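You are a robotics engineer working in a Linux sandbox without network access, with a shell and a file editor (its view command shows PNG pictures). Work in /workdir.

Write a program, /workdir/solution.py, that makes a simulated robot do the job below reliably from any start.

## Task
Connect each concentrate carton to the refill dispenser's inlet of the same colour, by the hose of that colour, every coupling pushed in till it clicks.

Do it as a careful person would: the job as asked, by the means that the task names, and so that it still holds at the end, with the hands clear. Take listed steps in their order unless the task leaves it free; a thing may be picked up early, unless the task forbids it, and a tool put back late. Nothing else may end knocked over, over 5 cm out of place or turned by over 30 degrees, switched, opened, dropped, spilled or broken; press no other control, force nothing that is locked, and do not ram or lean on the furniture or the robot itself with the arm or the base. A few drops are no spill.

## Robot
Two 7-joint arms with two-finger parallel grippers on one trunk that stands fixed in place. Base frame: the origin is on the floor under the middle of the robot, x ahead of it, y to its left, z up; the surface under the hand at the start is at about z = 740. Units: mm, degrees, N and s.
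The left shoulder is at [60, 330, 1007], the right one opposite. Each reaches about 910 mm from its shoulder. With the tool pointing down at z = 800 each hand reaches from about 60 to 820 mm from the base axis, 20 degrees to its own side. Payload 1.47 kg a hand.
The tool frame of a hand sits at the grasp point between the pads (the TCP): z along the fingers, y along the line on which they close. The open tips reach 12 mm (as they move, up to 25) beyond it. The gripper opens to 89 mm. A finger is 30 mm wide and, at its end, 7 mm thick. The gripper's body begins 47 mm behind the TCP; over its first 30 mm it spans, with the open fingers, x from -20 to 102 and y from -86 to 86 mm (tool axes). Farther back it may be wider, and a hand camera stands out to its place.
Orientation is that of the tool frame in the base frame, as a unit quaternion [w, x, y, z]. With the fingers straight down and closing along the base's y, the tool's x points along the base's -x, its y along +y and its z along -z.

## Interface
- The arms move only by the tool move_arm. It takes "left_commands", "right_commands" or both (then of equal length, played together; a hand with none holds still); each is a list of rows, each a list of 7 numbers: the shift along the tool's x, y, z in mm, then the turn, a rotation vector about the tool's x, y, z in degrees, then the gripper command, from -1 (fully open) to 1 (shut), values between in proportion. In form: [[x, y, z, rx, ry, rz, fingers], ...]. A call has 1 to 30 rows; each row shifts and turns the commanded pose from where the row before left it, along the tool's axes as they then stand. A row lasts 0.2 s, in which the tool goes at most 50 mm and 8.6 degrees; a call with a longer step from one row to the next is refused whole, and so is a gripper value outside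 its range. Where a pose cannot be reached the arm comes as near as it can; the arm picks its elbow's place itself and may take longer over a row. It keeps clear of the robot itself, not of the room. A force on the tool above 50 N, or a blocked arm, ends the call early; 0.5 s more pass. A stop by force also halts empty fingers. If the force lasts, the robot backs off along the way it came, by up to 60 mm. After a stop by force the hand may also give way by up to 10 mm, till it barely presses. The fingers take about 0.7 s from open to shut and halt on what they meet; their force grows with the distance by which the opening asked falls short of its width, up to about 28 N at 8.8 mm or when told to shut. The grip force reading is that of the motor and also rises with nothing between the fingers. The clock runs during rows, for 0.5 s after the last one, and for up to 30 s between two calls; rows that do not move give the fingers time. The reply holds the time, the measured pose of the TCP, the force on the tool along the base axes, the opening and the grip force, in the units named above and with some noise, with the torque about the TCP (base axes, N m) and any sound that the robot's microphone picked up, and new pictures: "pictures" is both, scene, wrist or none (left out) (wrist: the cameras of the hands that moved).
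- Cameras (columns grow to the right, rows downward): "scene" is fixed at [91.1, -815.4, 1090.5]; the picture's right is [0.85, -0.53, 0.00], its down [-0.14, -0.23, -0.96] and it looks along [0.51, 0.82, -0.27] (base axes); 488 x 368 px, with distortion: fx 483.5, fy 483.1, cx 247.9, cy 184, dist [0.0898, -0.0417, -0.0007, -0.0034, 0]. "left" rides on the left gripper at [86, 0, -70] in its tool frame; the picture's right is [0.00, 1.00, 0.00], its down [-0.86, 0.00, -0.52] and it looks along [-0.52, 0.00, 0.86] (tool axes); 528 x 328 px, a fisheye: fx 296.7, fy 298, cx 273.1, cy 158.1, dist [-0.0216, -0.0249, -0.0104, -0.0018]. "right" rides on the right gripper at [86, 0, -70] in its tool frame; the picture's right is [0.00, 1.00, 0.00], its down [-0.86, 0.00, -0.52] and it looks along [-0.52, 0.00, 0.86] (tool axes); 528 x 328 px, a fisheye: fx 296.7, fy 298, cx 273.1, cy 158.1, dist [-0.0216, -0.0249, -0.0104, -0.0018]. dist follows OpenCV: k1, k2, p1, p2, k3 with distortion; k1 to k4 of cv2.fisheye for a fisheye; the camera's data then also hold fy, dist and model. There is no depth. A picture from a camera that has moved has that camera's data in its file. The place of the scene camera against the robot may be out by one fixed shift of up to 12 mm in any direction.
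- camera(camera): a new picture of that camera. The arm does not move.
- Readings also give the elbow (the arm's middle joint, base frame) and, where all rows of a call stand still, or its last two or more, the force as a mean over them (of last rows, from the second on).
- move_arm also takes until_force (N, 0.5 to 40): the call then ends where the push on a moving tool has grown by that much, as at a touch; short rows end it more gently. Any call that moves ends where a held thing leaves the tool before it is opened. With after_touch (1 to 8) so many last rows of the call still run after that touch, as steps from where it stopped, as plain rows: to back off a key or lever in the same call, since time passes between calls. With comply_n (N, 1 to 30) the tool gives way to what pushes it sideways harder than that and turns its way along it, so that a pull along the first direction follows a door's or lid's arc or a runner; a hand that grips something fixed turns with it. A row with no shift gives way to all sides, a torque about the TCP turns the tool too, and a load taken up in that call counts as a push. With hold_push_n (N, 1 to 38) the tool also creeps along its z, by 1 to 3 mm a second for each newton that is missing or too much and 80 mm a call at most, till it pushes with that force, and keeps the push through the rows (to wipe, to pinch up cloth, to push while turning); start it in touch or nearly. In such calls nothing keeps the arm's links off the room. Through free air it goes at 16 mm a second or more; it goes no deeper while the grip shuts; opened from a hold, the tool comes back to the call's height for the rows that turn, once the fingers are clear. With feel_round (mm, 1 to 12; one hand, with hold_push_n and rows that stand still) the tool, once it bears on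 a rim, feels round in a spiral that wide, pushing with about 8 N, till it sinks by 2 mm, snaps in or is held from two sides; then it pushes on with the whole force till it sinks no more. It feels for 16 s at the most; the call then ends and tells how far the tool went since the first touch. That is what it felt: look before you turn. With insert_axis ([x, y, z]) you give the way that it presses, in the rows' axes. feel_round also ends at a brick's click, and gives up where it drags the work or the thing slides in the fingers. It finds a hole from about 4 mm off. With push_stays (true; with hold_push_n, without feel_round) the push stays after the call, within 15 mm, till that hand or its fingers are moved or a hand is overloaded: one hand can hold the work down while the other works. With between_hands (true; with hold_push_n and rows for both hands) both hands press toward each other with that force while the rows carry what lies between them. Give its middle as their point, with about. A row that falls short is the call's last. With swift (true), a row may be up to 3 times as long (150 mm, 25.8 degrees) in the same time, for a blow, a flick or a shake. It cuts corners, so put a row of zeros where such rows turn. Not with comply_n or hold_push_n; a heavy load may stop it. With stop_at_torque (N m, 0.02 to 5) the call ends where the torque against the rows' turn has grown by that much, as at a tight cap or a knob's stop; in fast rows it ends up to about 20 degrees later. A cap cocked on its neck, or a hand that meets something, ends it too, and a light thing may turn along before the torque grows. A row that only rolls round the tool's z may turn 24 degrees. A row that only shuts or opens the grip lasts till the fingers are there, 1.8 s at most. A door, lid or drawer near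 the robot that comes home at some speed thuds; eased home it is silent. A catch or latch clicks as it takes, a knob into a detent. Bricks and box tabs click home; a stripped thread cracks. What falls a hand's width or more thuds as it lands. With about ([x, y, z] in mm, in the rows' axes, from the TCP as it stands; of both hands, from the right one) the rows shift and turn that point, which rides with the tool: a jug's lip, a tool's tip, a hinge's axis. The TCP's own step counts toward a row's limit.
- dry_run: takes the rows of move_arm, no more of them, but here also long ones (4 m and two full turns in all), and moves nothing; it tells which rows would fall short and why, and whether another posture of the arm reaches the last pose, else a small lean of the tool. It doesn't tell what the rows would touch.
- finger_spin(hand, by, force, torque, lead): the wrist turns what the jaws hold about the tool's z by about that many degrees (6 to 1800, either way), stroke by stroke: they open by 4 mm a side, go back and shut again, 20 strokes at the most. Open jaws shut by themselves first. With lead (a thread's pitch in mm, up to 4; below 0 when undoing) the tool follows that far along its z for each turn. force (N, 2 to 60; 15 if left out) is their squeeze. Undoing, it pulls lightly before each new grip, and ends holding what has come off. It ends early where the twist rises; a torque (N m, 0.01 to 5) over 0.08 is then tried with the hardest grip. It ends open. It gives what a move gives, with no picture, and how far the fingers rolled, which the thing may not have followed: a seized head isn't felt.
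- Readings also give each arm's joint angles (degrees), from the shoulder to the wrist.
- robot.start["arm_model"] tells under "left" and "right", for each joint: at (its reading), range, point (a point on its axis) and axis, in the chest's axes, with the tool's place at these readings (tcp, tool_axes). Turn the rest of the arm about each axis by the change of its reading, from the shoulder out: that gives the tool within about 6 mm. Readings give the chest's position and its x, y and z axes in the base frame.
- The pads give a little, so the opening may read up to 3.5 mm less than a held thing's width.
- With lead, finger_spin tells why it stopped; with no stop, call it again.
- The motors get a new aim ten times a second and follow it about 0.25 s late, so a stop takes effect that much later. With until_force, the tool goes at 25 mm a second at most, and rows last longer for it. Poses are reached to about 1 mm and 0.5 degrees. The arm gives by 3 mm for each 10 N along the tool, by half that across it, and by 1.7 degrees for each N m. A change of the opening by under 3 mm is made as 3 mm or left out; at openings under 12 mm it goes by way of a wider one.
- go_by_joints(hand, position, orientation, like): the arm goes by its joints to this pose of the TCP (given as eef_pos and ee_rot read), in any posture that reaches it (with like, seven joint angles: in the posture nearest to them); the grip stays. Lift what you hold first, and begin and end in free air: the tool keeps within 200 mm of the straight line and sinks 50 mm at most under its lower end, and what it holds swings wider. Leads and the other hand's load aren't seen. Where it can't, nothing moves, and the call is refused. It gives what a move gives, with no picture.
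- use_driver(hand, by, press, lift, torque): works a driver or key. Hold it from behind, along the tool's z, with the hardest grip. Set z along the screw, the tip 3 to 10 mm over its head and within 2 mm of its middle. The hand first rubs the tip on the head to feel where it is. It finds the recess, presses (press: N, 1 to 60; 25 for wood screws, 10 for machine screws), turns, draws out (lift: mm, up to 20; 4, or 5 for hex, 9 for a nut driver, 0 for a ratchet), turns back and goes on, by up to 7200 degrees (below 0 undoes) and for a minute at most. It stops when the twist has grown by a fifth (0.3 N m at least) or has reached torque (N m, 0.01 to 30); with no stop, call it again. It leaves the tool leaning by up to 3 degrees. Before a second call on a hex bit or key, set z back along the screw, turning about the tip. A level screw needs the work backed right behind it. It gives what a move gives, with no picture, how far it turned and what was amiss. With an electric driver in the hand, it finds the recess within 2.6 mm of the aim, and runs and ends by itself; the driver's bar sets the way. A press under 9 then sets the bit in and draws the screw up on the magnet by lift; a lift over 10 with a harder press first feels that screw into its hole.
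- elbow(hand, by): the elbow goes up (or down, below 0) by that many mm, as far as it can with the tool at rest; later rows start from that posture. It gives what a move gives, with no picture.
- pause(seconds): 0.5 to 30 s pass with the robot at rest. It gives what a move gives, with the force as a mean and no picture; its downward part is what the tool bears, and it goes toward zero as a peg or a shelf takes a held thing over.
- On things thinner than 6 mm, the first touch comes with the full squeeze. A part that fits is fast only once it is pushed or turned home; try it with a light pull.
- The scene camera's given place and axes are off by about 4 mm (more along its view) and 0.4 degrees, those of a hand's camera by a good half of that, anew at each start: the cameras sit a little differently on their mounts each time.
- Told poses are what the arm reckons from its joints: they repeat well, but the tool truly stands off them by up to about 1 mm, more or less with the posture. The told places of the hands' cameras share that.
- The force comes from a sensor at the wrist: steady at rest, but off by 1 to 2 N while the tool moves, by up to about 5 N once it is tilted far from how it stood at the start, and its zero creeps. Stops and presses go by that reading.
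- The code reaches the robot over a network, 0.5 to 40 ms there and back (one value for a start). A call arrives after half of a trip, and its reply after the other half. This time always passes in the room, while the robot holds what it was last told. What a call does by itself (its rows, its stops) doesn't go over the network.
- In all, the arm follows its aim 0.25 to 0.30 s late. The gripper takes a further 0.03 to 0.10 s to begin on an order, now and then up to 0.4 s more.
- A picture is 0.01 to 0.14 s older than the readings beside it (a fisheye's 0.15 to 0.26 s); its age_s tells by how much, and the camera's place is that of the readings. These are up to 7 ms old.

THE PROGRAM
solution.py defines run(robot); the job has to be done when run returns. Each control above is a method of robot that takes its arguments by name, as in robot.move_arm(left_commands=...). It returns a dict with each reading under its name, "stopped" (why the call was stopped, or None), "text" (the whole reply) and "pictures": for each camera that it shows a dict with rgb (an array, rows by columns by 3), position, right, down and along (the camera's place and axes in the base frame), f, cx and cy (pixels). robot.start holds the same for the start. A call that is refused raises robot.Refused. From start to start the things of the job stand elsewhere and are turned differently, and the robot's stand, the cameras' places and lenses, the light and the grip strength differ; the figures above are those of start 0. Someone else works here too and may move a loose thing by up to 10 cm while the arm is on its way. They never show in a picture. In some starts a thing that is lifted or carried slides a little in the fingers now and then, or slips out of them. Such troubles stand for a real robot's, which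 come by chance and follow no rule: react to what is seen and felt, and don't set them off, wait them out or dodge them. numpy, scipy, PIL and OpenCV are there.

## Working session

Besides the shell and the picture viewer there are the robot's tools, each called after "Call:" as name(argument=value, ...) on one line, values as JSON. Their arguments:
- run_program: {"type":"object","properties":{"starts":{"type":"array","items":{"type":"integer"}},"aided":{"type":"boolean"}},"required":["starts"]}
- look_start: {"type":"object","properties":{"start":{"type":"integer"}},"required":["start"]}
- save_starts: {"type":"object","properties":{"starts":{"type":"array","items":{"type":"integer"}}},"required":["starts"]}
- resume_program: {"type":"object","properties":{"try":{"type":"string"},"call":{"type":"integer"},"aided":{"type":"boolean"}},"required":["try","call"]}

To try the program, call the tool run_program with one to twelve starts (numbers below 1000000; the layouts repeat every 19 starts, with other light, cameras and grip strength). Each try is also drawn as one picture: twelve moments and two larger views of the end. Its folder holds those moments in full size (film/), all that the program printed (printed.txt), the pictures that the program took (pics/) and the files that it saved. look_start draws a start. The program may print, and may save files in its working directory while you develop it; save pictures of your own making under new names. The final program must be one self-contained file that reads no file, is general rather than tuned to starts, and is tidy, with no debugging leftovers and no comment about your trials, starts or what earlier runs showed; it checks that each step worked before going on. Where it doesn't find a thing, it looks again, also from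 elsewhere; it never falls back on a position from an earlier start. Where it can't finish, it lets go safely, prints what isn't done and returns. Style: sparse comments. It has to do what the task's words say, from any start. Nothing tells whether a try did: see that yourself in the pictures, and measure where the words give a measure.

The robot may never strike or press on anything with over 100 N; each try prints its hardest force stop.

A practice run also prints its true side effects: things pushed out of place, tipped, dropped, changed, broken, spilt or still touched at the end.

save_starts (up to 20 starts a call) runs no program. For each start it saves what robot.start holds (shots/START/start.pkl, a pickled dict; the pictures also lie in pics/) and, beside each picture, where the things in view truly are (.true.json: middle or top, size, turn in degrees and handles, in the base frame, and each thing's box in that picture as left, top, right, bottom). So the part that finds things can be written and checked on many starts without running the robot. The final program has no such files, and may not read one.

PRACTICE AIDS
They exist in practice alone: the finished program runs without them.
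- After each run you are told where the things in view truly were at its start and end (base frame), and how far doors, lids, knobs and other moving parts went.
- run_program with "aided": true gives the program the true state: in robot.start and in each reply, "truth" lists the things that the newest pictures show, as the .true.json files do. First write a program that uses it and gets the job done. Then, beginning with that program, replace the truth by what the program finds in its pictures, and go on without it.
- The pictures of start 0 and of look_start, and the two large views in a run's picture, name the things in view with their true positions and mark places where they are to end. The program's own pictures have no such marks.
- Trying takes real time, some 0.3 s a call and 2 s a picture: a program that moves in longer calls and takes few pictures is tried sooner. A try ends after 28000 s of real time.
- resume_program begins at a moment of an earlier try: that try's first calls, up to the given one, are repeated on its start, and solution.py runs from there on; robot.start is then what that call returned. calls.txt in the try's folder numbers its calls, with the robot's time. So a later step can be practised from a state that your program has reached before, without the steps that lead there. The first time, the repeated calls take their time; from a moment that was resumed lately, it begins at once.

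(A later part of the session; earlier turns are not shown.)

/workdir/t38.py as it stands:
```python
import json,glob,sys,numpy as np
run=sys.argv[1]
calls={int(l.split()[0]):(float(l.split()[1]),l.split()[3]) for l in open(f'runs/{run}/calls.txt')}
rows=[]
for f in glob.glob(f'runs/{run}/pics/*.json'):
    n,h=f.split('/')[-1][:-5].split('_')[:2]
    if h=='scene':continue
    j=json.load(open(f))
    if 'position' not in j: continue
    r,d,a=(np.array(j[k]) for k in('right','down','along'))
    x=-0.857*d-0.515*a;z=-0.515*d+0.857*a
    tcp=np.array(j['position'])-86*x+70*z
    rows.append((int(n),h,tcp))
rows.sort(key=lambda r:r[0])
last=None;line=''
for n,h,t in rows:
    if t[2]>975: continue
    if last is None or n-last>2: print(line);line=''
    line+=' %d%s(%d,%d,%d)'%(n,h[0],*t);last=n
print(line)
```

View /workdir/runs/048_start217/film.png

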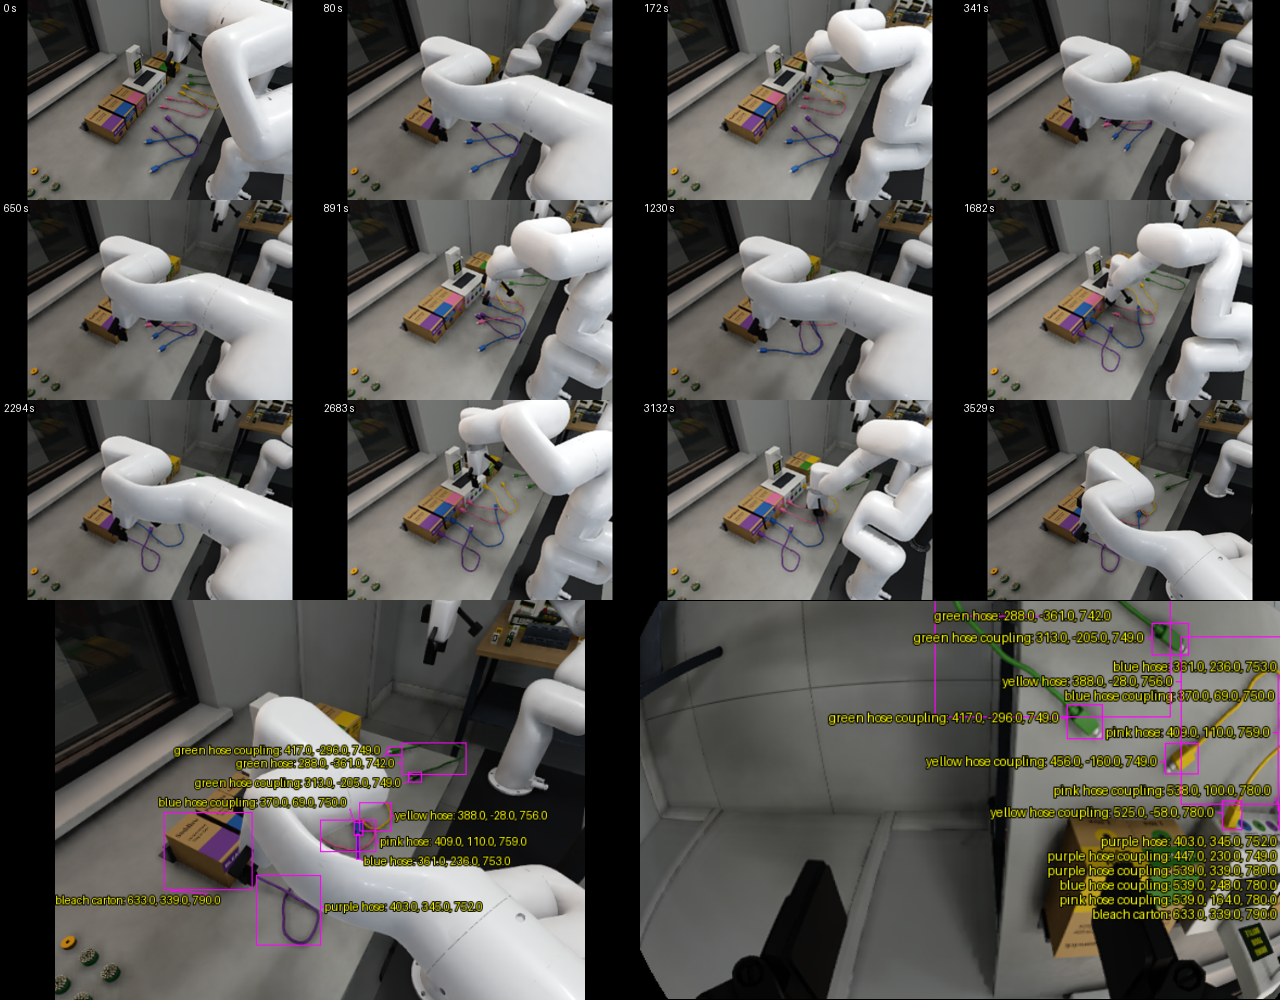

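```bash
cd /workdir && python3 t38.py 048_start217 | cut -c1-260 | head -150
```

```text
 3r(410,-271,955) 5r(410,-90,956)
 9l(409,269,955) 10l(409,89,955)
 25r(496,-43,887) 27r(451,-87,857) 28r(497,-131,886)
 31r(432,-89,906) 32r(419,-42,851) 33r(405,-130,852) 35r(397,-84,841)
 53r(502,-87,801)
 105l(472,66,904) 106l(440,103,879) 107l(464,16,880) 109l(438,56,869)
 139l(494,78,886) 140l(449,33,856) 141l(496,-11,885) 143l(410,125,904) 144l(405,173,849) 146l(374,89,849) 147l(376,137,840)
 159l(502,34,800)
 212r(542,32,936) 213r(521,79,910) 214r(521,-11,910) 215r(506,34,901)
 218r(500,79,886) 219r(451,34,857) 220r(499,-10,885)
 232l(539,32,935) 233l(520,80,910) 234l(522,-4,914) 235l(502,29,897)
 238l(499,80,885) 239l(449,34,856) 240l(498,-10,885)
 251r(541,32,935) 252r(521,79,911) 253r(521,-11,910) 254r(507,34,900) 256r(500,78,885) 258r(451,34,857) 259r(499,-11,885)
 270l(539,34,935) 271l(519,79,910) 272l(519,-11,910) 273l(505,33,901) 275l(498,79,884) 276l(450,34,856) 277l(497,-11,885)
 288r(541,33,936) 289r(522,78,910) 290r(521,-10,911) 291r(506,33,900)
 294r(500,79,886) 295r(451,34,856) 296r(499,-10,886)
 347l(481,107,905) 348l(459,152,880) 349l(461,62,880) 350l(446,107,870)
 376l(406,258,907) 377l(356,263,850) 378l(434,218,851) 379l(388,228,841)
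 405l(490,381,886) 406l(443,336,857) 407l(490,290,886)
 417l(496,380,884) 418l(448,336,855) 419l(496,290,885) 421l(447,121,905) 422l(419,163,850) 423l(432,73,849) 424l(411,116,840)
 440l(499,380,885) 441l(451,336,856) 442l(498,290,885) 444l(446,121,905) 445l(419,162,850) 446l(433,74,850) 448l(411,115,840)
 463l(348,295,906) 464l(298,297,852) 466l(379,257,851) 467l(332,265,842)
 492l(454,260,906) 493l(417,292,881) 494l(454,211,881) 495l(422,245,871)
 523r(459,-270,906) 524r(420,-239,882) 525r(462,-319,882) 526r(428,-286,872)
 552r(420,-199,907) 553r(383,-169,852) 554r(422,-249,851) 555r(389,-215,842)
 580l(497,288,886) 581l(448,243,857) 582l(496,198,886) 584l(494,389,906) 585l(452,415,881) 586l(500,340,881) 587l(464,370,871)
 601l(502,248,800)
 645r(457,135,905) 646r(478,179,880) 647r(409,122,881) 648r(435,161,871)
 673l(416,228,906) 674l(368,237,851) 675l(442,186,852) 676l(397,199,841)
 701l(498,380,886) 702l(449,336,857) 703l(497,290,885) 705l(409,129,906) 706l(414,177,851) 707l(369,100,851) 708l(378,146,841)
 723l(503,335,799)
 765l(496,118,885) 766l(448,75,857) 767l(496,29,886) 768l(317,165,929) 769l(296,75,900) 770l(317,-14,930) 772l(505,154,886) 773l(447,123,857) 774l(482,67,885) 776l(491,-11,904) 777l(477,35,879) 778l(466,-52,879) 779l(457,-6,869)
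 793l(498,100,799)
 837r(498,39,886) 838r(450,-5,856) 839r(499,-50,886) 840r(318,84,932) 841r(298,-5,900) 842r(320,-96,931)
 854l(495,37,885) 855l(448,-5,857) 856l(496,-50,886) 857l(317,84,929) 858l(297,-5,900) 859l(316,-95,930)
 870l(496,197,886) 871l(448,153,857) 872l(496,108,885) 874l(476,134,904) 875l(452,178,879) 876l(460,88,879) 877l(441,132,869)
 891l(501,166,800)
 934r(498,39,887) 935r(450,-5,857) 936r(498,-51,886) 937r(319,84,931) 938r(299,-5,901) 939r(319,-96,930)
 950r(463,-155,904) 951r(478,-109,880) 952r(417,-175,880) 954r(437,-131,870)
 977r(444,-183,903) 978r(467,-139,850) 979r(397,-197,850) 980r(422,-157,840)
 1023r(497,40,886) 1024r(450,-6,857) 1025r(497,-50,886) 1026r(320,84,931) 1027r(300,-5,901) 1028r(319,-95,930)
 1040l(496,39,886) 1041l(448,-5,856) 1042l(496,-50,886) 1044l(318,84,931) 1045l(297,-5,900) 1046l(317,-95,930)
 1057r(497,39,886) 1058r(449,-5,858) 1059r(497,-51,886) 1060r(319,85,930) 1061r(300,-5,900) 1062r(319,-95,931)
 1095l(495,37,885) 1096l(448,-5,857) 1097l(496,-51,885) 1098l(318,84,930) 1099l(297,-5,900) 1100l(317,-95,930)
 1111r(498,40,887) 1112r(450,-5,856) 1113r(497,-51,886) 1114r(320,84,931) 1115r(299,-5,900) 1116r(319,-95,931)
 1128l(496,40,886) 1129l(448,-5,857) 1130l(496,-50,885) 1131l(318,84,929) 1132l(297,-5,900) 1133l(318,-95,930)
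 1146r(416,-306,907) 1147r(384,-268,851) 1148r(410,-355,852) 1149r(383,-315,842)
 1173l(496,38,885) 1174l(448,-5,857) 1175l(496,-50,885) 1176l(317,83,929) 1177l(297,-6,900) 1178l(318,-95,930)
 1190r(497,37,886) 1191r(449,-5,857) 1192r(498,-50,886) 1193r(320,83,930) 1194r(300,-5,901) 1195r(319,-95,931)
 1207l(496,39,886) 1208l(448,-5,857) 1209l(496,-50,885) 1210l(317,84,929) 1211l(297,-6,900) 1212l(317,-95,930)
 1244l(496,38,885) 1245l(448,-5,857) 1246l(496,-51,886) 1247l(318,85,930) 1248l(297,-6,900) 1249l(317,-95,931)
 1260r(497,38,885) 1261r(450,-5,857) 1262r(498,-50,886) 1263r(319,83,930) 1264r(300,-5,901) 1265r(319,-96,931)
 1277l(495,38,885) 1278l(448,-6,857) 1279l(496,-50,886) 1280l(318,84,929) 1281l(297,-5,901) 1282l(318,-95,930)
 1294r(497,39,886) 1296r(449,-5,857) 1297r(498,-50,887) 1298r(319,83,930) 1299r(300,-5,900) 1300r(319,-95,930)
 1313r(425,-289,908) 1314r(382,-264,852) 1315r(435,-338,852) 1316r(397,-310,843)
 1340l(496,38,886) 1341l(447,-5,857) 1342l(496,-50,885) 1343l(318,83,931) 1344l(297,-6,900) 1345l(317,-95,930)
 1357r(497,0,886) 1358r(450,-45,856) 1359r(497,-90,886) 1360r(320,45,931) 1361r(299,-44,901) 1362r(320,-135,930)
 1374l(495,0,886) 1375l(448,-44,856) 1376l(496,-89,885) 1377l(318,46,930) 1378l(297,-44,901) 1379l(318,-135,929)
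 1393r(497,38,886) 1394r(450,-5,858) 1395r(498,-50,885) 1396r(319,83,930) 1397r(299,-5,901) 1398r(320,-96,929)
 1430r(498,0,886) 1431r(449,-44,857) 1432r(497,-90,886) 1433r(320,45,931) 1434r(300,-44,900) 1435r(320,-134,931)
 1447l(496,0,885) 1448l(448,-44,857) 1449l(496,-89,886) 1450l(317,45,930) 1451l(297,-45,901) 1452l(317,-133,930)
 1487r(498,0,886) 1488r(450,-45,857) 1489r(497,-89,886) 1490r(319,45,930) 1491r(299,-44,901) 1492r(319,-135,931)
 1504l(495,-1,885) 1505l(448,-44,858) 1506l(496,-89,885) 1507l(318,45,930) 1508l(297,-45,900) 1509l(317,-134,930)
 1520r(434,-138,906) 1521r(454,-94,881) 1522r(387,-152,881) 1523r(410,-111,871)
 1547r(497,0,887) 1548r(449,-44,857) 1549r(498,-89,887) 1551r(319,44,930) 1552r(300,-44,901) 1553r(320,-135,930)
 1564l(497,0,886) 1565l(447,-44,857) 1566l(496,-89,886) 1567l(318,45,931) 1568l(297,-43,900) 1569l(318,-134,930)
```

```bash
cd /workdir && wc -l src/*.py && cat src/a_core.py
```

```text
  203 src/a_core.py
  368 src/b_vision.py
  158 src/c_plan.py
  240 src/d_motion.py
  174 src/e_scene.py
  576 src/f_job.py
 1719 total
"""Connects each concentrate carton to the dispenser's inlet of its colour, by the hose of that colour."""
from dataclasses import dataclass
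from itertools import product

import cv2
import numpy as np
from scipy import ndimage
from scipy.optimize import least_squares
from scipy.spatial.transform import Rotation

# Direction in the plane of log(R/G) and log(B/G): hue, its spread (degrees), and the usual strength.
COLOURS = {
    "pink": (27, 13, 0.85),
    "purple": (55, 13, 1.00),
    "blue": (142, 30, 0.80),
    "green": (233, 24, 1.20),
    "yellow": (275, 14, 1.45),
}
UP = np.array([0.0, 0.0, 1.0])

# A coupling, along its axis from the middle of its square body (mm).
BODY_HALF, BODY_SIDE, BODY_ROUNDING, NOSE_TIP, HOSE_RADIUS = 13.0, 18.0, 2.0, 27.0, 3.0
EDGE_PITCH = 2.0  # degrees by which the rounded edges make a level coupling look nose-up
HOSE_LENGTH = 520.0  # between the middles of its couplings
DISC_RADIUS, HOLE_RADIUS, SOCKET_HEIGHT, CARTON_DEPTH = 14.5, 4.6, 40.0, 165.0

FINGER_REACH, FINGER_THICK, FULL_OPENING = 25.0, 7.0, 89.0
# Outline of a wide-open finger in the tool frame, as the hand's camera sees it: ends of four edges.
FINGER_EDGES = np.array([
    [[14.5, 52.3, -2.0], [14.5, 52.3, 9.0]],
    [[14.5, 51.3, 11.2], [14.5, 48.2, 11.2]],
    [[8.5, 45.2, 11.2], [-9.5, 45.2, 11.2]],
    [[-15.5, 45.6, 5.0], [-15.5, 45.6, -15.0]],
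])


def heading(yaw):
    return np.array([np.cos(np.radians(yaw)), np.sin(np.radians(yaw)), 0.0])


def unit(vectors):
    return vectors / (np.linalg.norm(vectors, axis=-1, keepdims=True) + 1e-12)


def wrap(angle):
    return (angle + 180.0) % 360.0 - 180.0


def axes(yaw, pitch=0.0, roll=0.0):
    """Columns: ahead, left, up. A positive pitch raises the front."""
    return Rotation.from_euler("xyz", [roll, -pitch, yaw], degrees=True).as_matrix()


def tool_axes(yaw=0.0, tilt=0.0):
    """Fingers down and the camera behind them; a positive tilt sets the tips ahead of the wrist."""
    return axes(yaw, tilt) * [-1.0, 1.0, -1.0]


def sample(image, uv):
    flat = np.clip(uv, -1e4, 1e4).astype("f4").reshape(-1, 2)
    padded = np.resize(flat, (-(-len(flat) // 256), 256, 2))
    values = cv2.remap(image, padded, None, cv2.INTER_LINEAR, borderMode=cv2.BORDER_REPLICATE)
    return values.reshape(-1, *image.shape[2:])[:len(flat)].reshape(np.shape(uv)[:-1] + image.shape[2:])


class View:
    """A hand camera's picture with its pose and a soft mask for each hose colour."""

    def __init__(self, picture, tcp, tool, width, mount, richness):
        self.picture, self.tcp, self.tool = picture, tcp, tool
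        self.rgb = np.asarray(picture["rgb"], np.float32)
        self.focal = np.array([picture["f"], picture["fy"]], float)
        self.centre = np.array([picture["cx"], picture["cy"]], float)
        self.dist = np.array(picture["dist"], float)
        u, _, vt = np.linalg.svd(np.array([picture["right"], picture["down"], picture["along"]], float))
        self.told = u @ vt
        self.set_mount(mount)
        self.light = np.log(self.rgb.mean(axis=2) + 6.0)
        self.clear = self._clear(width)
        self.chroma = self._chroma()
        self.set_richness(richness)

    def set_mount(self, mount):
        self.origin = np.asarray(self.picture["position"], float) + mount[:3] @ self.told
        self.axes = Rotation.from_rotvec(mount[3:], degrees=True).as_matrix() @ self.told

    def _chroma(self):
        """Log colour ratios against the light's own cast."""
        smooth = cv2.GaussianBlur(self.rgb, (0, 0), 0.6)
        level = cv2.GaussianBlur(self.rgb.max(axis=2), (0, 0), 2.0)
        dim = np.clip((40.0 - level) / 25.0, 0, 1)[..., None]
        smooth = smooth * (1 - dim) + cv2.GaussianBlur(self.rgb, (0, 0), 1.3) * dim
        logs = np.log(smooth + 2.5)
        chroma = logs[..., [0, 2]] - logs[..., [1]]
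        grey = (smooth.min(axis=2) > 18) & (smooth.max(axis=2) < 245) & (np.linalg.norm(chroma, axis=2) < 0.35)
        if grey.sum() > 500:
            chroma -= np.median(chroma[grey], axis=0)
        coarse = np.where(np.linalg.norm(chroma, axis=2, keepdims=True) < 0.25, chroma, 0.0)[::4, ::4]
        cast = [cv2.medianBlur(np.uint8(128.5 + 400 * coarse[..., k]), 25) for k in (0, 1)]
        return chroma - (cv2.resize(np.dstack(cast), chroma.shape[1::-1]) - np.float32(128)) / 400

    def set_richness(self, richness):
        hue = np.degrees(np.arctan2(self.chroma[..., 1], self.chroma[..., 0]))
        # Glare adds white, so a bright pixel needs less colour to count.
        darkest = cv2.GaussianBlur(self.rgb.min(axis=2), (0, 0), 0.8)
        glare = np.clip(2.6 * darkest / np.percentile(darkest, 80), 1.0, 2.8)
        strength = np.linalg.norm(self.chroma, axis=2) * glare
        self.tints = {}
        for (name, (middle, spread, usual)), rich in zip(COLOURS.items(), richness):
            likeness = np.clip((spread - np.abs(wrap(hue - middle))) / 5.0 + 0.5, 0, 1)
            self.tints[name] = (likeness * strength / (usual * rich)).astype("f4")
        self.masks = {name: np.clip((tint - 0.3) / 0.4, 0, 1) for name, tint in self.tints.items()}
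        self.coloured = np.max(list(self.masks.values()), axis=0)

    def _clear(self, width):
        """One where the picture shows the room, zero on the fingers and at the rim."""
        rows, cols = np.indices(self.light.shape)
        clear = (np.hypot(cols - self.centre[0], rows - self.centre[1]) < 0.93 * self.focal[0]).astype("f4")
        clear[[0, -1]] = clear[:, [0, -1]] = 0
        reach = FINGER_REACH - 12.0 * (width / FULL_OPENING) ** 3
        for side in (-1, 1):
            for low, high in (((-17, 0, -30), (17, 10, reach + 1)), ((-20, 2, -47), (22, 40, reach - 30))):
                box = np.stack(np.meshgrid(*np.linspace(low, high, 3).T), axis=-1).reshape(-1, 3)
                corners = self.tcp + ((box + [0, width / 2, 0]) * [1, side, 1]) @ self.tool.T
                cv2.fillConvexPoly(clear, cv2.convexHull(np.round(self.project(corners)).astype(np.int32)), 0.0)
        return clear

    def _bend(self, angle):
        a = angle * angle
        return 1 + a * (self.dist[0] + a * (self.dist[1] + a * (self.dist[2] + a * self.dist[3])))

    def project(self, points):
        q = (np.asarray(points, float) - self.origin) @ self.axes.T
        radius = np.hypot(q[..., 0], q[..., 1]) + 1e-9
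        angle = np.arctan2(radius, q[..., 2])
        bent = angle * self._bend(np.minimum(angle, 1.15))
        return q[..., :2] * (bent / radius)[..., None] * self.focal + self.centre

    def scale(self, point):
        """Pixels for each millimetre at a point."""
        return self.focal[0] / np.linalg.norm(point - self.origin)


def find_edges(image, uv, normals, reach):
    """How far along each normal the image rises most steeply, and by how much per pixel."""
    steps = np.arange(-reach - 1, reach + 1.01, 0.25)
    profile = sample(image, uv[:, None] + steps[:, None] * normals[:, None])
    slope = ndimage.gaussian_filter1d(profile, 2.5, axis=1, order=1, mode="nearest") * 4
    peak = slope[:, 4:-4].argmax(axis=1) + 4
    rows = np.arange(len(uv))
    before, top, after = slope[rows, peak - 1], slope[rows, peak], slope[rows, peak + 1]
    fine = np.clip(0.5 * (before - after) / np.minimum(before - 2 * top + after, -1e-9), -1, 1)
    return steps[peak] + 0.25 * fine, top


def measure_richness(views):
    """How strongly this camera shows each hose colour."""
    levels = []
    for name in COLOURS:
        tints = np.concatenate([view.tints[name][view.masks[name] > 0] for view in views])
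        levels.append(np.percentile(tints, 75) if len(tints) > 400 else 1.0)
    return np.clip(np.array(levels) / np.median(levels), 0.8, 1.1) * np.clip(np.median(levels), 0.5, 1.3)


def calibrate_mount(views):
    """The camera's true seat on the hand, from the wide-open fingers in its pictures."""
    view = views[0]
    along = np.linspace(0, 1, 8)[:, None, None]
    half = (FINGER_EDGES[:, 0] * (1 - along) + FINGER_EDGES[:, 1] * along).reshape(-1, 3)
    ahead = np.tile(FINGER_EDGES[:, 1] - FINGER_EDGES[:, 0], (8, 1))
    outline = np.vstack([half, half * [1, -1, 1]])
    tangent = np.vstack([ahead, ahead * [1, -1, 1]])
    in_camera = np.mean([(v.tcp + outline @ v.tool.T - v.picture["position"]) @ v.told.T for v in views], axis=0)
    points = view.picture["position"] + in_camera @ view.told

    def pixels(mount):
        view.set_mount(mount)
        return view.project(points)

    uv = pixels(np.zeros(6))
    run = view.project(points + 0.05 * tangent @ view.tool.T) - uv
    normals = np.stack([run[:, 1], -run[:, 0]], axis=1) / np.linalg.norm(run, axis=1, keepdims=True)
    normals[:len(half)] *= -1
    image = np.mean([v.rgb.mean(axis=2) for v in views], axis=0)
    light = cv2.GaussianBlur(np.log(image + 10), (0, 0), 0.8)
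    grid, steps, trials = np.mgrid[-9:9.1:0.4, -9:9.1:0.4].reshape(2, -1).T, np.eye(6), []
    for depth in range(-14, 15):
        uv = pixels(depth * steps[2])
        spots = uv + np.tensordot(grid, [pixels(depth * steps[2] + step) - uv for step in steps[:2]], 1)
        rise = np.minimum(sample(light, spots + 1.5 * normals) - sample(light, spots - 1.5 * normals), 0.5).mean(axis=1)
        trials.append((rise.max(), *grid[rise.argmax()], depth))
    fit = np.r_[max(trials)[1:], np.zeros(4)]
    for reach in (3.0, 2.0):
        uv = pixels(fit[:6])
        shift, slope = find_edges(image, uv, normals, reach)
        weight = np.clip(slope / 8.0, 0, 1)

        def errors(x):
            miss = ((pixels(x[:6]) - uv) * normals).sum(axis=1) + x[6] - shift
            return np.r_[miss * weight, x[3:6] * 4.0, x[6]]

        fit = least_squares(errors, fit, loss="soft_l1", f_scale=0.3).x
    return fit[:6]
```

```bash
cd /workdir && cat src/d_motion.py src/e_scene.py
```

```text
GRIP_TILT, APPROACH_OPENING, PINCH_OPENING, ROW_HEIGHT = 12.0, 26.0, 18.0, 100.0
GRIP_OFFSET = np.array([-12.0, 0.0, 20.6])  # the TCP in the frame of the coupling it holds
# Outermost points of a nearly shut hand in the tool frame: fingertips, knuckles, palm, camera, front box.
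HAND_POINTS = np.array([[x, y * side, z] for side in (-1, 1) for x, y, z in (
    (-15, 20, 25.5), (15, 20, 25.5), (-15, 27, 16), (-8, 66, -40), (8, 66, -40), (-25, 52, -45), (25, 52, -45),
    (105, 18, -60), (-57, 20, -77))])
# The last joint's dead zone lies about straight ahead, so each posture serves one side of it.
ELBOW_OUT, ELBOW_IN = (50, -48, -46, 131, -33, 87, -163), (-59, -36, 34, 133, 19, 79, 145)


def grip_pose(coupling, table, along=0.0, lift=0.0):
    frame = axes(coupling.yaw, coupling.pitch if abs(coupling.pitch) > 9 else 0.0)
    tool = frame @ tool_axes(0, GRIP_TILT)
    position = coupling.centre + frame @ GRIP_OFFSET + along * heading(coupling.yaw)
    lowest = (position + HAND_POINTS @ tool.T)[:, 2].min()
    return position + UP * max(0.0, table + 1.0 + lift - lowest), tool


def seated(socket):
    """A coupling that is home in this socket."""
    centre = socket.centre - (BODY_HALF - 1) * socket.inward
    return Coupling(socket.colour, centre, socket.yaw, score=1.0, socket=socket)


class Rig:
    """The robot, its newest readings and its two arms."""

    def __init__(self, robot):
        self.robot = robot
        self.state, self.clicked = robot.start, False
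        self.arms = [Arm(self, "right", -1.0), Arm(self, "left", 1.0)]

    def call(self, control, **arguments):
        self.state = getattr(self.robot, control)(**arguments)
        self.clicked |= any(sound in str(self.state.get("heard")) for sound in ("snap", "click"))
        return self.state

    def play(self, rows_by_arm, still=0, **options):
        """Runs rows of one or both arms together; false if they were stopped or fell short."""
        count = max(map(len, rows_by_arm.values())) + still
        for first in range(0, count, 30):
            commands = {}
            for arm, rows in rows_by_arm.items():
                commands.update(arm.commands((list(rows) + [np.zeros(6)] * count)[first:min(first + 30, count)]))
            reply = self.call("move_arm", **commands, **options)
            if reply["stopped"] or any("out of reach" in key for key in reply):
                note("   stop", len(LOG), *[(a.name, a.position, a.force) for a in rows_by_arm], (reply["stopped"] or "out of reach")[:70])  # dev
                return False
        return True

    def look_from(self, poses):
        """A view from the camera of each of these arms, at its pose."""
        if self.play({arm: arm.rows([pose]) for arm, pose in poses.items()}, still=5, pictures="wrist"):
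            if all(arm.name in self.state["pictures"] for arm in poses):
                return [arm.view() for arm in poses]
        self.play({arm: [] for arm in poses}, still=4)
        return [arm.look() for arm in poses]

    def withdraw(self):
        self.play({arm: arm.rows([(arm.rest, tool_axes())]) for arm in self.arms})


class Arm:
    def __init__(self, rig, name, side):
        self.rig, self.name, self.side = rig, name, side
        self.shoulder = np.array([60.0, 330.0 * side, 1007.0])
        self.rest = np.array([380.0, 420.0 * side, 1030.0])
        self.opening, self.bare_force = FULL_OPENING, np.zeros(3)
        self.mount, self.richness = np.zeros(6), np.ones(len(COLOURS))

    def reading(self, key):
        return np.array(self.rig.state[f"{self.name}_{key}"], float)

    @property
    def position(self):
        return self.reading("eef_pos")

    @property
    def tool(self):
        return Rotation.from_quat(np.roll(self.reading("ee_rot"), -1)).as_matrix()

    @property
    def width(self):
        return float(self.reading("width"))

    @property
    def force(self):
        return self.reading("mean force" if f"{self.name}_mean force" in self.rig.state else "ft_force")

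    @property
    def wrench(self):
        """The force (N) and the torque about the TCP (N mm)."""
        return np.array([self.force, 1000.0 * self.reading("wrist_torque")])

    @property
    def load(self):
        return self.force - self.bare_force

    def strain(self, posture, pose):
        """Below 1 where this posture suits a pose, by the arm's stretch and the last joint's range."""
        position, tool = pose
        run = position - 250.0 * tool[:, 2] - self.shoulder
        turn = wrap(np.degrees(np.arctan2(-tool[0, 1], tool[1, 1]) - np.arctan2(run[1], run[0]))) * self.side
        turn = turn if posture is ELBOW_IN else -turn
        return max(np.linalg.norm(run) / 712.0, 0.0 if turn > 150 else 0.8 + turn / 190.0)

    def nearer(self, position):
        """A place a little nearer to the shoulder, which leaves the arm some reach to spare."""
        return position + 35.0 * unit((self.shoulder - position) * [1, 1, 0])

    def rows(self, way, step=45.0, turn=8.0):
        """Rows that lead from the present pose through poses of (position, tool axes or None)."""
        position, tool, rows = self.position, self.tool, []
        for goal, goal_tool in way:
            twist = np.zeros(3) if goal_tool is None else Rotation.from_matrix(tool.T @ goal_tool).as_rotvec(True)
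            count = max(1, int(np.ceil(max(np.linalg.norm(goal - position) / step, np.linalg.norm(twist) / turn))))
            for _ in range(count):
                rows.append([*(tool.T @ (goal - position) / count), *(twist / count)])
                tool = tool @ Rotation.from_rotvec(twist / count, degrees=True).as_matrix()
            position = goal
        return rows

    def commands(self, rows):
        fingers = 1.0 - 2.0 * self.opening / FULL_OPENING
        return {f"{self.name}_commands": [[*map(float, row), fingers] for row in rows]}

    def play(self, rows, still=0, **options):
        return self.rig.play({self: rows}, still, **options)

    def move(self, *way, step=45.0, still=0, **options):
        return self.play(self.rows(way, step), still, **options)

    def shift(self, by, step=45.0, still=0, **options):
        return self.move((self.position + by, None), step=step, still=still, **options)

    def steer(self, by, tool, pivot, swivel=0.0):
        """Shifts and swivels, and tilts back about a point of the tool by what the wrist has given under load."""
        sag = Rotation.from_matrix(self.tool.T @ tool).as_rotvec() * [0, 1, 0]
        level = axes(swivel) @ self.tool @ Rotation.from_rotvec(sag).as_matrix()
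        self.move((self.position + by + (self.tool - level) @ pivot, level), still=2)

    def weigh(self):
        """The mean wrench at rest."""
        readings = []
        for _ in range(4):
            self.play([], still=2)
            readings.append(self.wrench)
        return np.mean(readings, axis=0)

    def feel_to(self, *way, limit=6.0):
        """Goes slowly and stops at a touch."""
        return self.move(*way, step=5.0, until_force=limit)

    def hover(self, *way):
        """Goes through free air, and takes the force at the end as that of the bare hand."""
        self.move(*way, still=3)
        self.bare_force = self.force

    def land(self, *way, limit=5.0):
        """Comes down along the tool to the first pose and goes on through the others, very slowly at the last."""
        position, tool = way[0]
        far = (position - self.position) @ tool[:, 2] > 30
        if far and not self.feel_to((position - 26.0 * tool[:, 2], tool), limit=limit):
            return False
        return self.move(*way, step=2.5, until_force=limit)

    def draw(self, way, most_pull):
        """Goes slowly with something in tow; false once that pulls back."""
        width = self.width
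        for pose in way:
            for _ in range(4):
                if np.linalg.norm(self.position - pose[0]) < 2 or self.feel_to(pose, limit=most_pull + 0.5):
                    break
                self.play([], still=3)
                if np.linalg.norm(self.load) > most_pull or self.width < width - 3:
                    return False
            else:
                return False
        return True

    def let_go(self):
        """Opens and rises clear, giving way to any hose that hangs on a finger."""
        if self.opening < APPROACH_OPENING:
            self.grip(APPROACH_OPENING)
        clear = self.position - np.clip(self.rest[2] - 150.0 - self.position[2], 30.0, 110.0) * self.tool[:, 2]
        for attempt in range(7):
            if self.feel_to((clear, None), limit=2.5 + 0.3 * attempt) or not self.rig.state["stopped"]:
                break
            self.play([], still=3)
            give = unit(self.load * [1, 1, 0]) * min(6.0 * np.linalg.norm(self.load), 20.0)
            note("   hooked", self.load)  # dev
            self.opening = min(self.opening + 4.0 * attempt, FULL_OPENING)
            self.feel_to((self.position + give, None))
            clear = clear + give
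        self.grip(FULL_OPENING)

    def settle(self, position, tool, tolerance=0.5):
        for _ in range(3):
            if np.linalg.norm(self.position - position) > tolerance:
                self.move((position, tool), step=10.0, still=2)

    def grip(self, opening):
        self.opening = opening
        self.play([], still=3)

    def reaches(self, way):
        rows = self.rows(way, 200.0, 40.0)[:30]
        try:
            return not any("fall short" in key for key in self.rig.robot.dry_run(**self.commands(rows)))
        except self.rig.robot.Refused:
            return False

    def withdraw(self, posture=ELBOW_OUT):
        """Goes up to the resting place and takes a posture there."""
        position = self.position
        if position[2] < self.rest[2] - 100:
            self.move((np.array([position[0] - 20, position[1], self.rest[2] - 80]), None))
        self.opening = FULL_OPENING
        if np.linalg.norm(self.position - self.rest) > 5:
            self.move((self.rest, None))
        if np.abs(self.reading("joint angles") - posture).max() > 25:
            upright = np.roll(Rotation.from_matrix(tool_axes()).as_quat(), 1)
            try:
                self.rig.call("go_by_joints", hand=self.name, position=self.rest.tolist(), orientation=upright.tolist(),
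                              like=list(posture))
            except self.rig.robot.Refused:
                note("   posture refused", self.name, self.reading("joint angles").round())  # dev
                self.move((self.rest, tool_axes()))

    def look_from(self, position, tool):
        return self.rig.look_from({self: (position, tool)})[0]

    def look(self):
        return self.view(self.rig.robot.camera(camera=self.name))

    def view(self, reply=None):
        picture = (reply or self.rig.state)["pictures"][self.name]
        return View(picture, self.position, self.tool, self.width, self.mount, self.richness)


@dataclass
class Entry:
    """How the fingers get round a coupling: where along its line they land and shut, and how far above the table."""
    cost: float
    landing: float = 0.0
    seat: float = 0.0
    lift: float = 0.0


class Scene:
    """What is known of the sockets and hoses, and where the fingers have room."""

    def __init__(self, table):
        self.table = table
        self.sockets, self.ends, self.views = [], [], []

    @property
    def face(self):
        return float(np.percentile([socket.centre[0] for socket in self.sockets], 65))

    @property
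    def row_span(self):
        places = [socket.centre[1] for socket in self.sockets]
        return min(places), max(places)

    def sockets_of(self, colour):
        return sorted((socket for socket in self.sockets if socket.colour == colour), key=lambda s: -s.centre[1])

    def is_free(self, place):
        """Whether a place lies before the row and away from its sockets."""
        return place[0] < self.face - 7 and all(np.linalg.norm(place - seated(s).centre) > 22 for s in self.sockets)

    def update(self, views):
        """Checks the filled sockets, and finds and follows the hoses."""
        self.views, self.ends = views, []
        low, high = self.row_span
        area = (self.face - 380, low - 190), (self.face - 10, high + 230)
        for colour in COLOURS:
            known = [self.check_seat(socket) for socket in self.sockets_of(colour) if socket.filled]
            self.ends += find_ends(views, colour, self.table, area, [end for end in known if end], self.is_free)

    def check_seat(self, socket):
        end = seated(socket)
        near = nearest_views(self.views, end.centre)
        if near and coupling_scores(near, end, np.zeros((1, 3)))[0] < 0.25:
            hole = socket_scores(near, socket.centre + np.mgrid[-2:3:2, -2:3:2, -2:3:2].reshape(3, -1).T, socket.yaw)
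            note("   seat doubtful", socket.colour, socket.centre, coupling_scores(near, end, np.zeros((1, 3)))[0], hole[socket.colour].max())  # dev
            if hole[socket.colour].max() > 0.7:
                socket.filled = socket.home = False
                return None
            self.follow_seat(socket)
        return seated(socket)

    def follow_seat(self, socket):
        """Finds a filled socket again that has been moved, by the coupling that stands out of it."""
        centre, found = seated(socket).centre, []
        for place in thick_places(self.views, socket.colour, self.table, centre[:2] - 120, centre[:2] + [30, 120])[:4]:
            near = nearest_views(self.views, place)
            if near and place[2] > self.table + 20:
                level = np.r_[place[:2], centre[2]]
                found.append(match_coupling(near, socket.colour, level, self.table, range(-60, 61, 15)))
        for seen in sorted(found, key=lambda seen: np.linalg.norm(seen.centre - centre)):
            own = all(np.linalg.norm(seen.centre - seated(other).centre) > 22
                      for other in self.sockets if other is not socket)
            if own and seen.score > 0.5 and abs(seen.centre[2] - centre[2]) < 7 and abs(seen.pitch) < 12:
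                note("   seat moved", socket.colour, socket.centre, seen.centre, seen.yaw)  # dev
                socket.centre[:2], socket.yaw = seen.at(BODY_HALF - 1)[:2], seen.yaw
                return

    def row_front(self, *ys):
        """The least x of the row, cartons that stand forward included, between these places."""
        fronts = [socket.centre[0] - 40 * abs(socket.inward[1]) for socket in self.sockets
                  if min(ys) - 90 < socket.centre[1] < max(ys) + 90]
        return min(fronts + [self.face])

    def clears_row(self, pose):
        points = pose[0] + HAND_POINTS @ pose[1].T
        low = points[points[:, 2] < self.table + ROW_HEIGHT + 4]
        for socket in self.sockets:
            local = (low - socket.centre) @ axes(socket.yaw)
            if ((np.abs(local[:, 1]) < 50) & (local[:, 0] > -3)).any():
                return False
            if socket.filled and ((local > [-37, -11, -45]) & (local < [0, 11, 12])).all(axis=1).any():
                return False
        return True

    def beads(self, end):
        """Beads along all hoses: middles, radii, and which belong to this end."""
        points, radii, own = [], [], []
        for other in self.ends:
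            line = resample(other.leg, 4 * len(other.leg) - 3)
            along = 20.0 - 2.5 * np.arange(len(line))
            points.append(line)
            radii.append(np.select([np.abs(along) < BODY_HALF - 3, along > -22], [BODY_SIDE / 2, 5.0], HOSE_RADIUS))
            own.append(np.full(len(line), other is end))
        return np.vstack(points), np.concatenate(radii), np.concatenate(own)

    def entry(self, end, pose=None):
        """The freest way for the fingers to a coupling, with no other hose between them."""
        pose = pose or end
        if not self.is_free(pose.centre):
            return Entry(np.inf)
        points, radii, own = self.beads(end)
        kept = ~own | (np.linalg.norm(points - end.centre, axis=1) > 24)
        radii, own = radii[kept], own[kept]
        x, y, z = ((points[kept] - [*pose.centre[:2], self.table]) @ axes(pose.yaw)).T
        x, top = x + z * np.tan(np.radians(GRIP_TILT)), z + radii

        def within(back, front, inner, outer):
            depth = np.minimum(np.minimum(x - back, front - x), np.minimum(np.abs(y) - inner, outer - np.abs(y)))
            return np.clip((depth + radii + 1.0) / 4.0, 0, 1) * radii / 12.0

        gap, options = APPROACH_OPENING / 2, [Entry(np.inf)]
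        for lift in (0.0, 5.0):
            floor = max(lift, pose.centre[2] - self.table - BODY_SIDE / 2)
            met = np.clip((top - floor - 1.5) / 3.0, 0, 1)
            shoulder = np.where(top > floor + 10, 14.0, FINGER_THICK)
            clear = [at for at in np.arange(-70.0, 51.0, 5.0) if self.clears_row(grip_pose(pose, self.table, at, lift))]
            for seat in {0.0, -5.0}.intersection(clear):
                for along in clear:
                    landing = within(along - 21, along + 9, gap, gap + FINGER_THICK) @ met
                    trapped = within(along - 21, along + 9, -gap, gap - 2) @ (met * ~own)
                    swept = within(min(along, seat) - 21, max(along, seat) + 9, gap - 3, gap + shoulder) @ met
                    cost = 1.2 * landing + 3.0 * trapped + 0.4 * swept + 0.015 * abs(along) + 0.1 * (lift - seat)
                    options.append(Entry(cost, along, seat, lift))
        return min(options, key=lambda option: option.cost)

    def lifting_place(self, end, start, yaw, front):
        """Where to draw a gripped coupling, no farther ahead than front, so that its nose rises under no other hose."""
        points, _, own = self.beads(end)
        options = []
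        for back in range(0, 41, 10):
            place = start - back * heading(yaw)
            place[0] = min(place[0], front)
            x, y, z = ((points[~own] - place) @ axes(yaw)).T
            hooked = (x > 0) & (x < NOSE_TIP + 12) & (np.abs(y) < 14) & (z > 3)
            options.append((back + 20.0 * (NOSE_TIP + 12 - x[hooked]).max(initial=0.0), place))
        return min(options, key=lambda option: option[0])[1]

    def pinch(self, end, tried):
        """Where to pinch a coupling's hose clear of all others, and how to pull it from there; or None."""
        points, radii, own = self.beads(end)
        points, radii = points[~own], radii[~own]
        tops = points[:, 2] + radii
        raised = tops > self.table + 13.0
        anchors = [other.centre for other in self.ends if other.colour == end.colour and other.socket]
        options = []
        for k, aside in product(range(6, min(len(end.leg) - 1, 19)), (0.0, -4.0, 4.0)):
            run = end.leg[k - 1] - end.leg[k + 1]
            yaw = (np.degrees(np.arctan2(run[1], run[0])) + 90.0) % 180.0 - 90.0
            place = end.leg[k] + aside * heading(yaw + 90.0)
            pose = np.r_[place[:2], max(place[2] - 5.0, self.table + 1.0) + FINGER_REACH + 0.5], tool_axes(yaw)
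            if not self.clears_row(pose):
                continue
            local = np.abs((points - place) @ axes(yaw))[:, :2] - radii[:, None]
            reach = PINCH_OPENING / 2 + np.where(tops > pose[0][2] - FINGER_REACH + 10, 17.0, 10.0)
            cost = 0.07 * radii @ ((local[:, 0] < 18) & (local[:, 1] < reach))
            cost += 0.8 * (local[:, 0] < 17) @ np.clip((15.0 - local[:, 1]) / 8.0, 0, 1)
            cost += 0.12 * k + abs(yaw) / 90 + abs(aside) / 10
            cost += sum(2.0 * (np.linalg.norm(pose[0] - old) < 15) for old in tried)
            away = unit((place - end.centre) * [1, 1, 0])
            for turn, length in product(range(-45, 46, 15), (65.0, 40.0)):
                pull = length * axes(turn) @ away
                slack = all(np.linalg.norm(place + pull - anchor) < HOSE_LENGTH - 100 - 10 * k for anchor in anchors)
                if slack and pull[0] < -25 and place[0] + pull[0] > self.face - 270:
                    path = place[:2] + np.outer([0.4, 0.7, 1.0], pull[:2])
                    brushed = (np.linalg.norm(points[raised, None, :2] - path, axis=2).min(axis=1) < 22).sum()
                    room = np.linalg.norm((points - end.centre - pull)[:, :2], axis=1).min()
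                    extra = 0.1 * brushed + max(45.0 - room, 0.0) / 15.0 + abs(turn) / 90 + 40.0 / length
                    options.append((cost + extra, *pose, pull))
        note("   pinch cost %.1f" % min([o[0] for o in options] + [99]))  # dev
        return min(options, key=lambda option: option[0])[1:] if options else None
```

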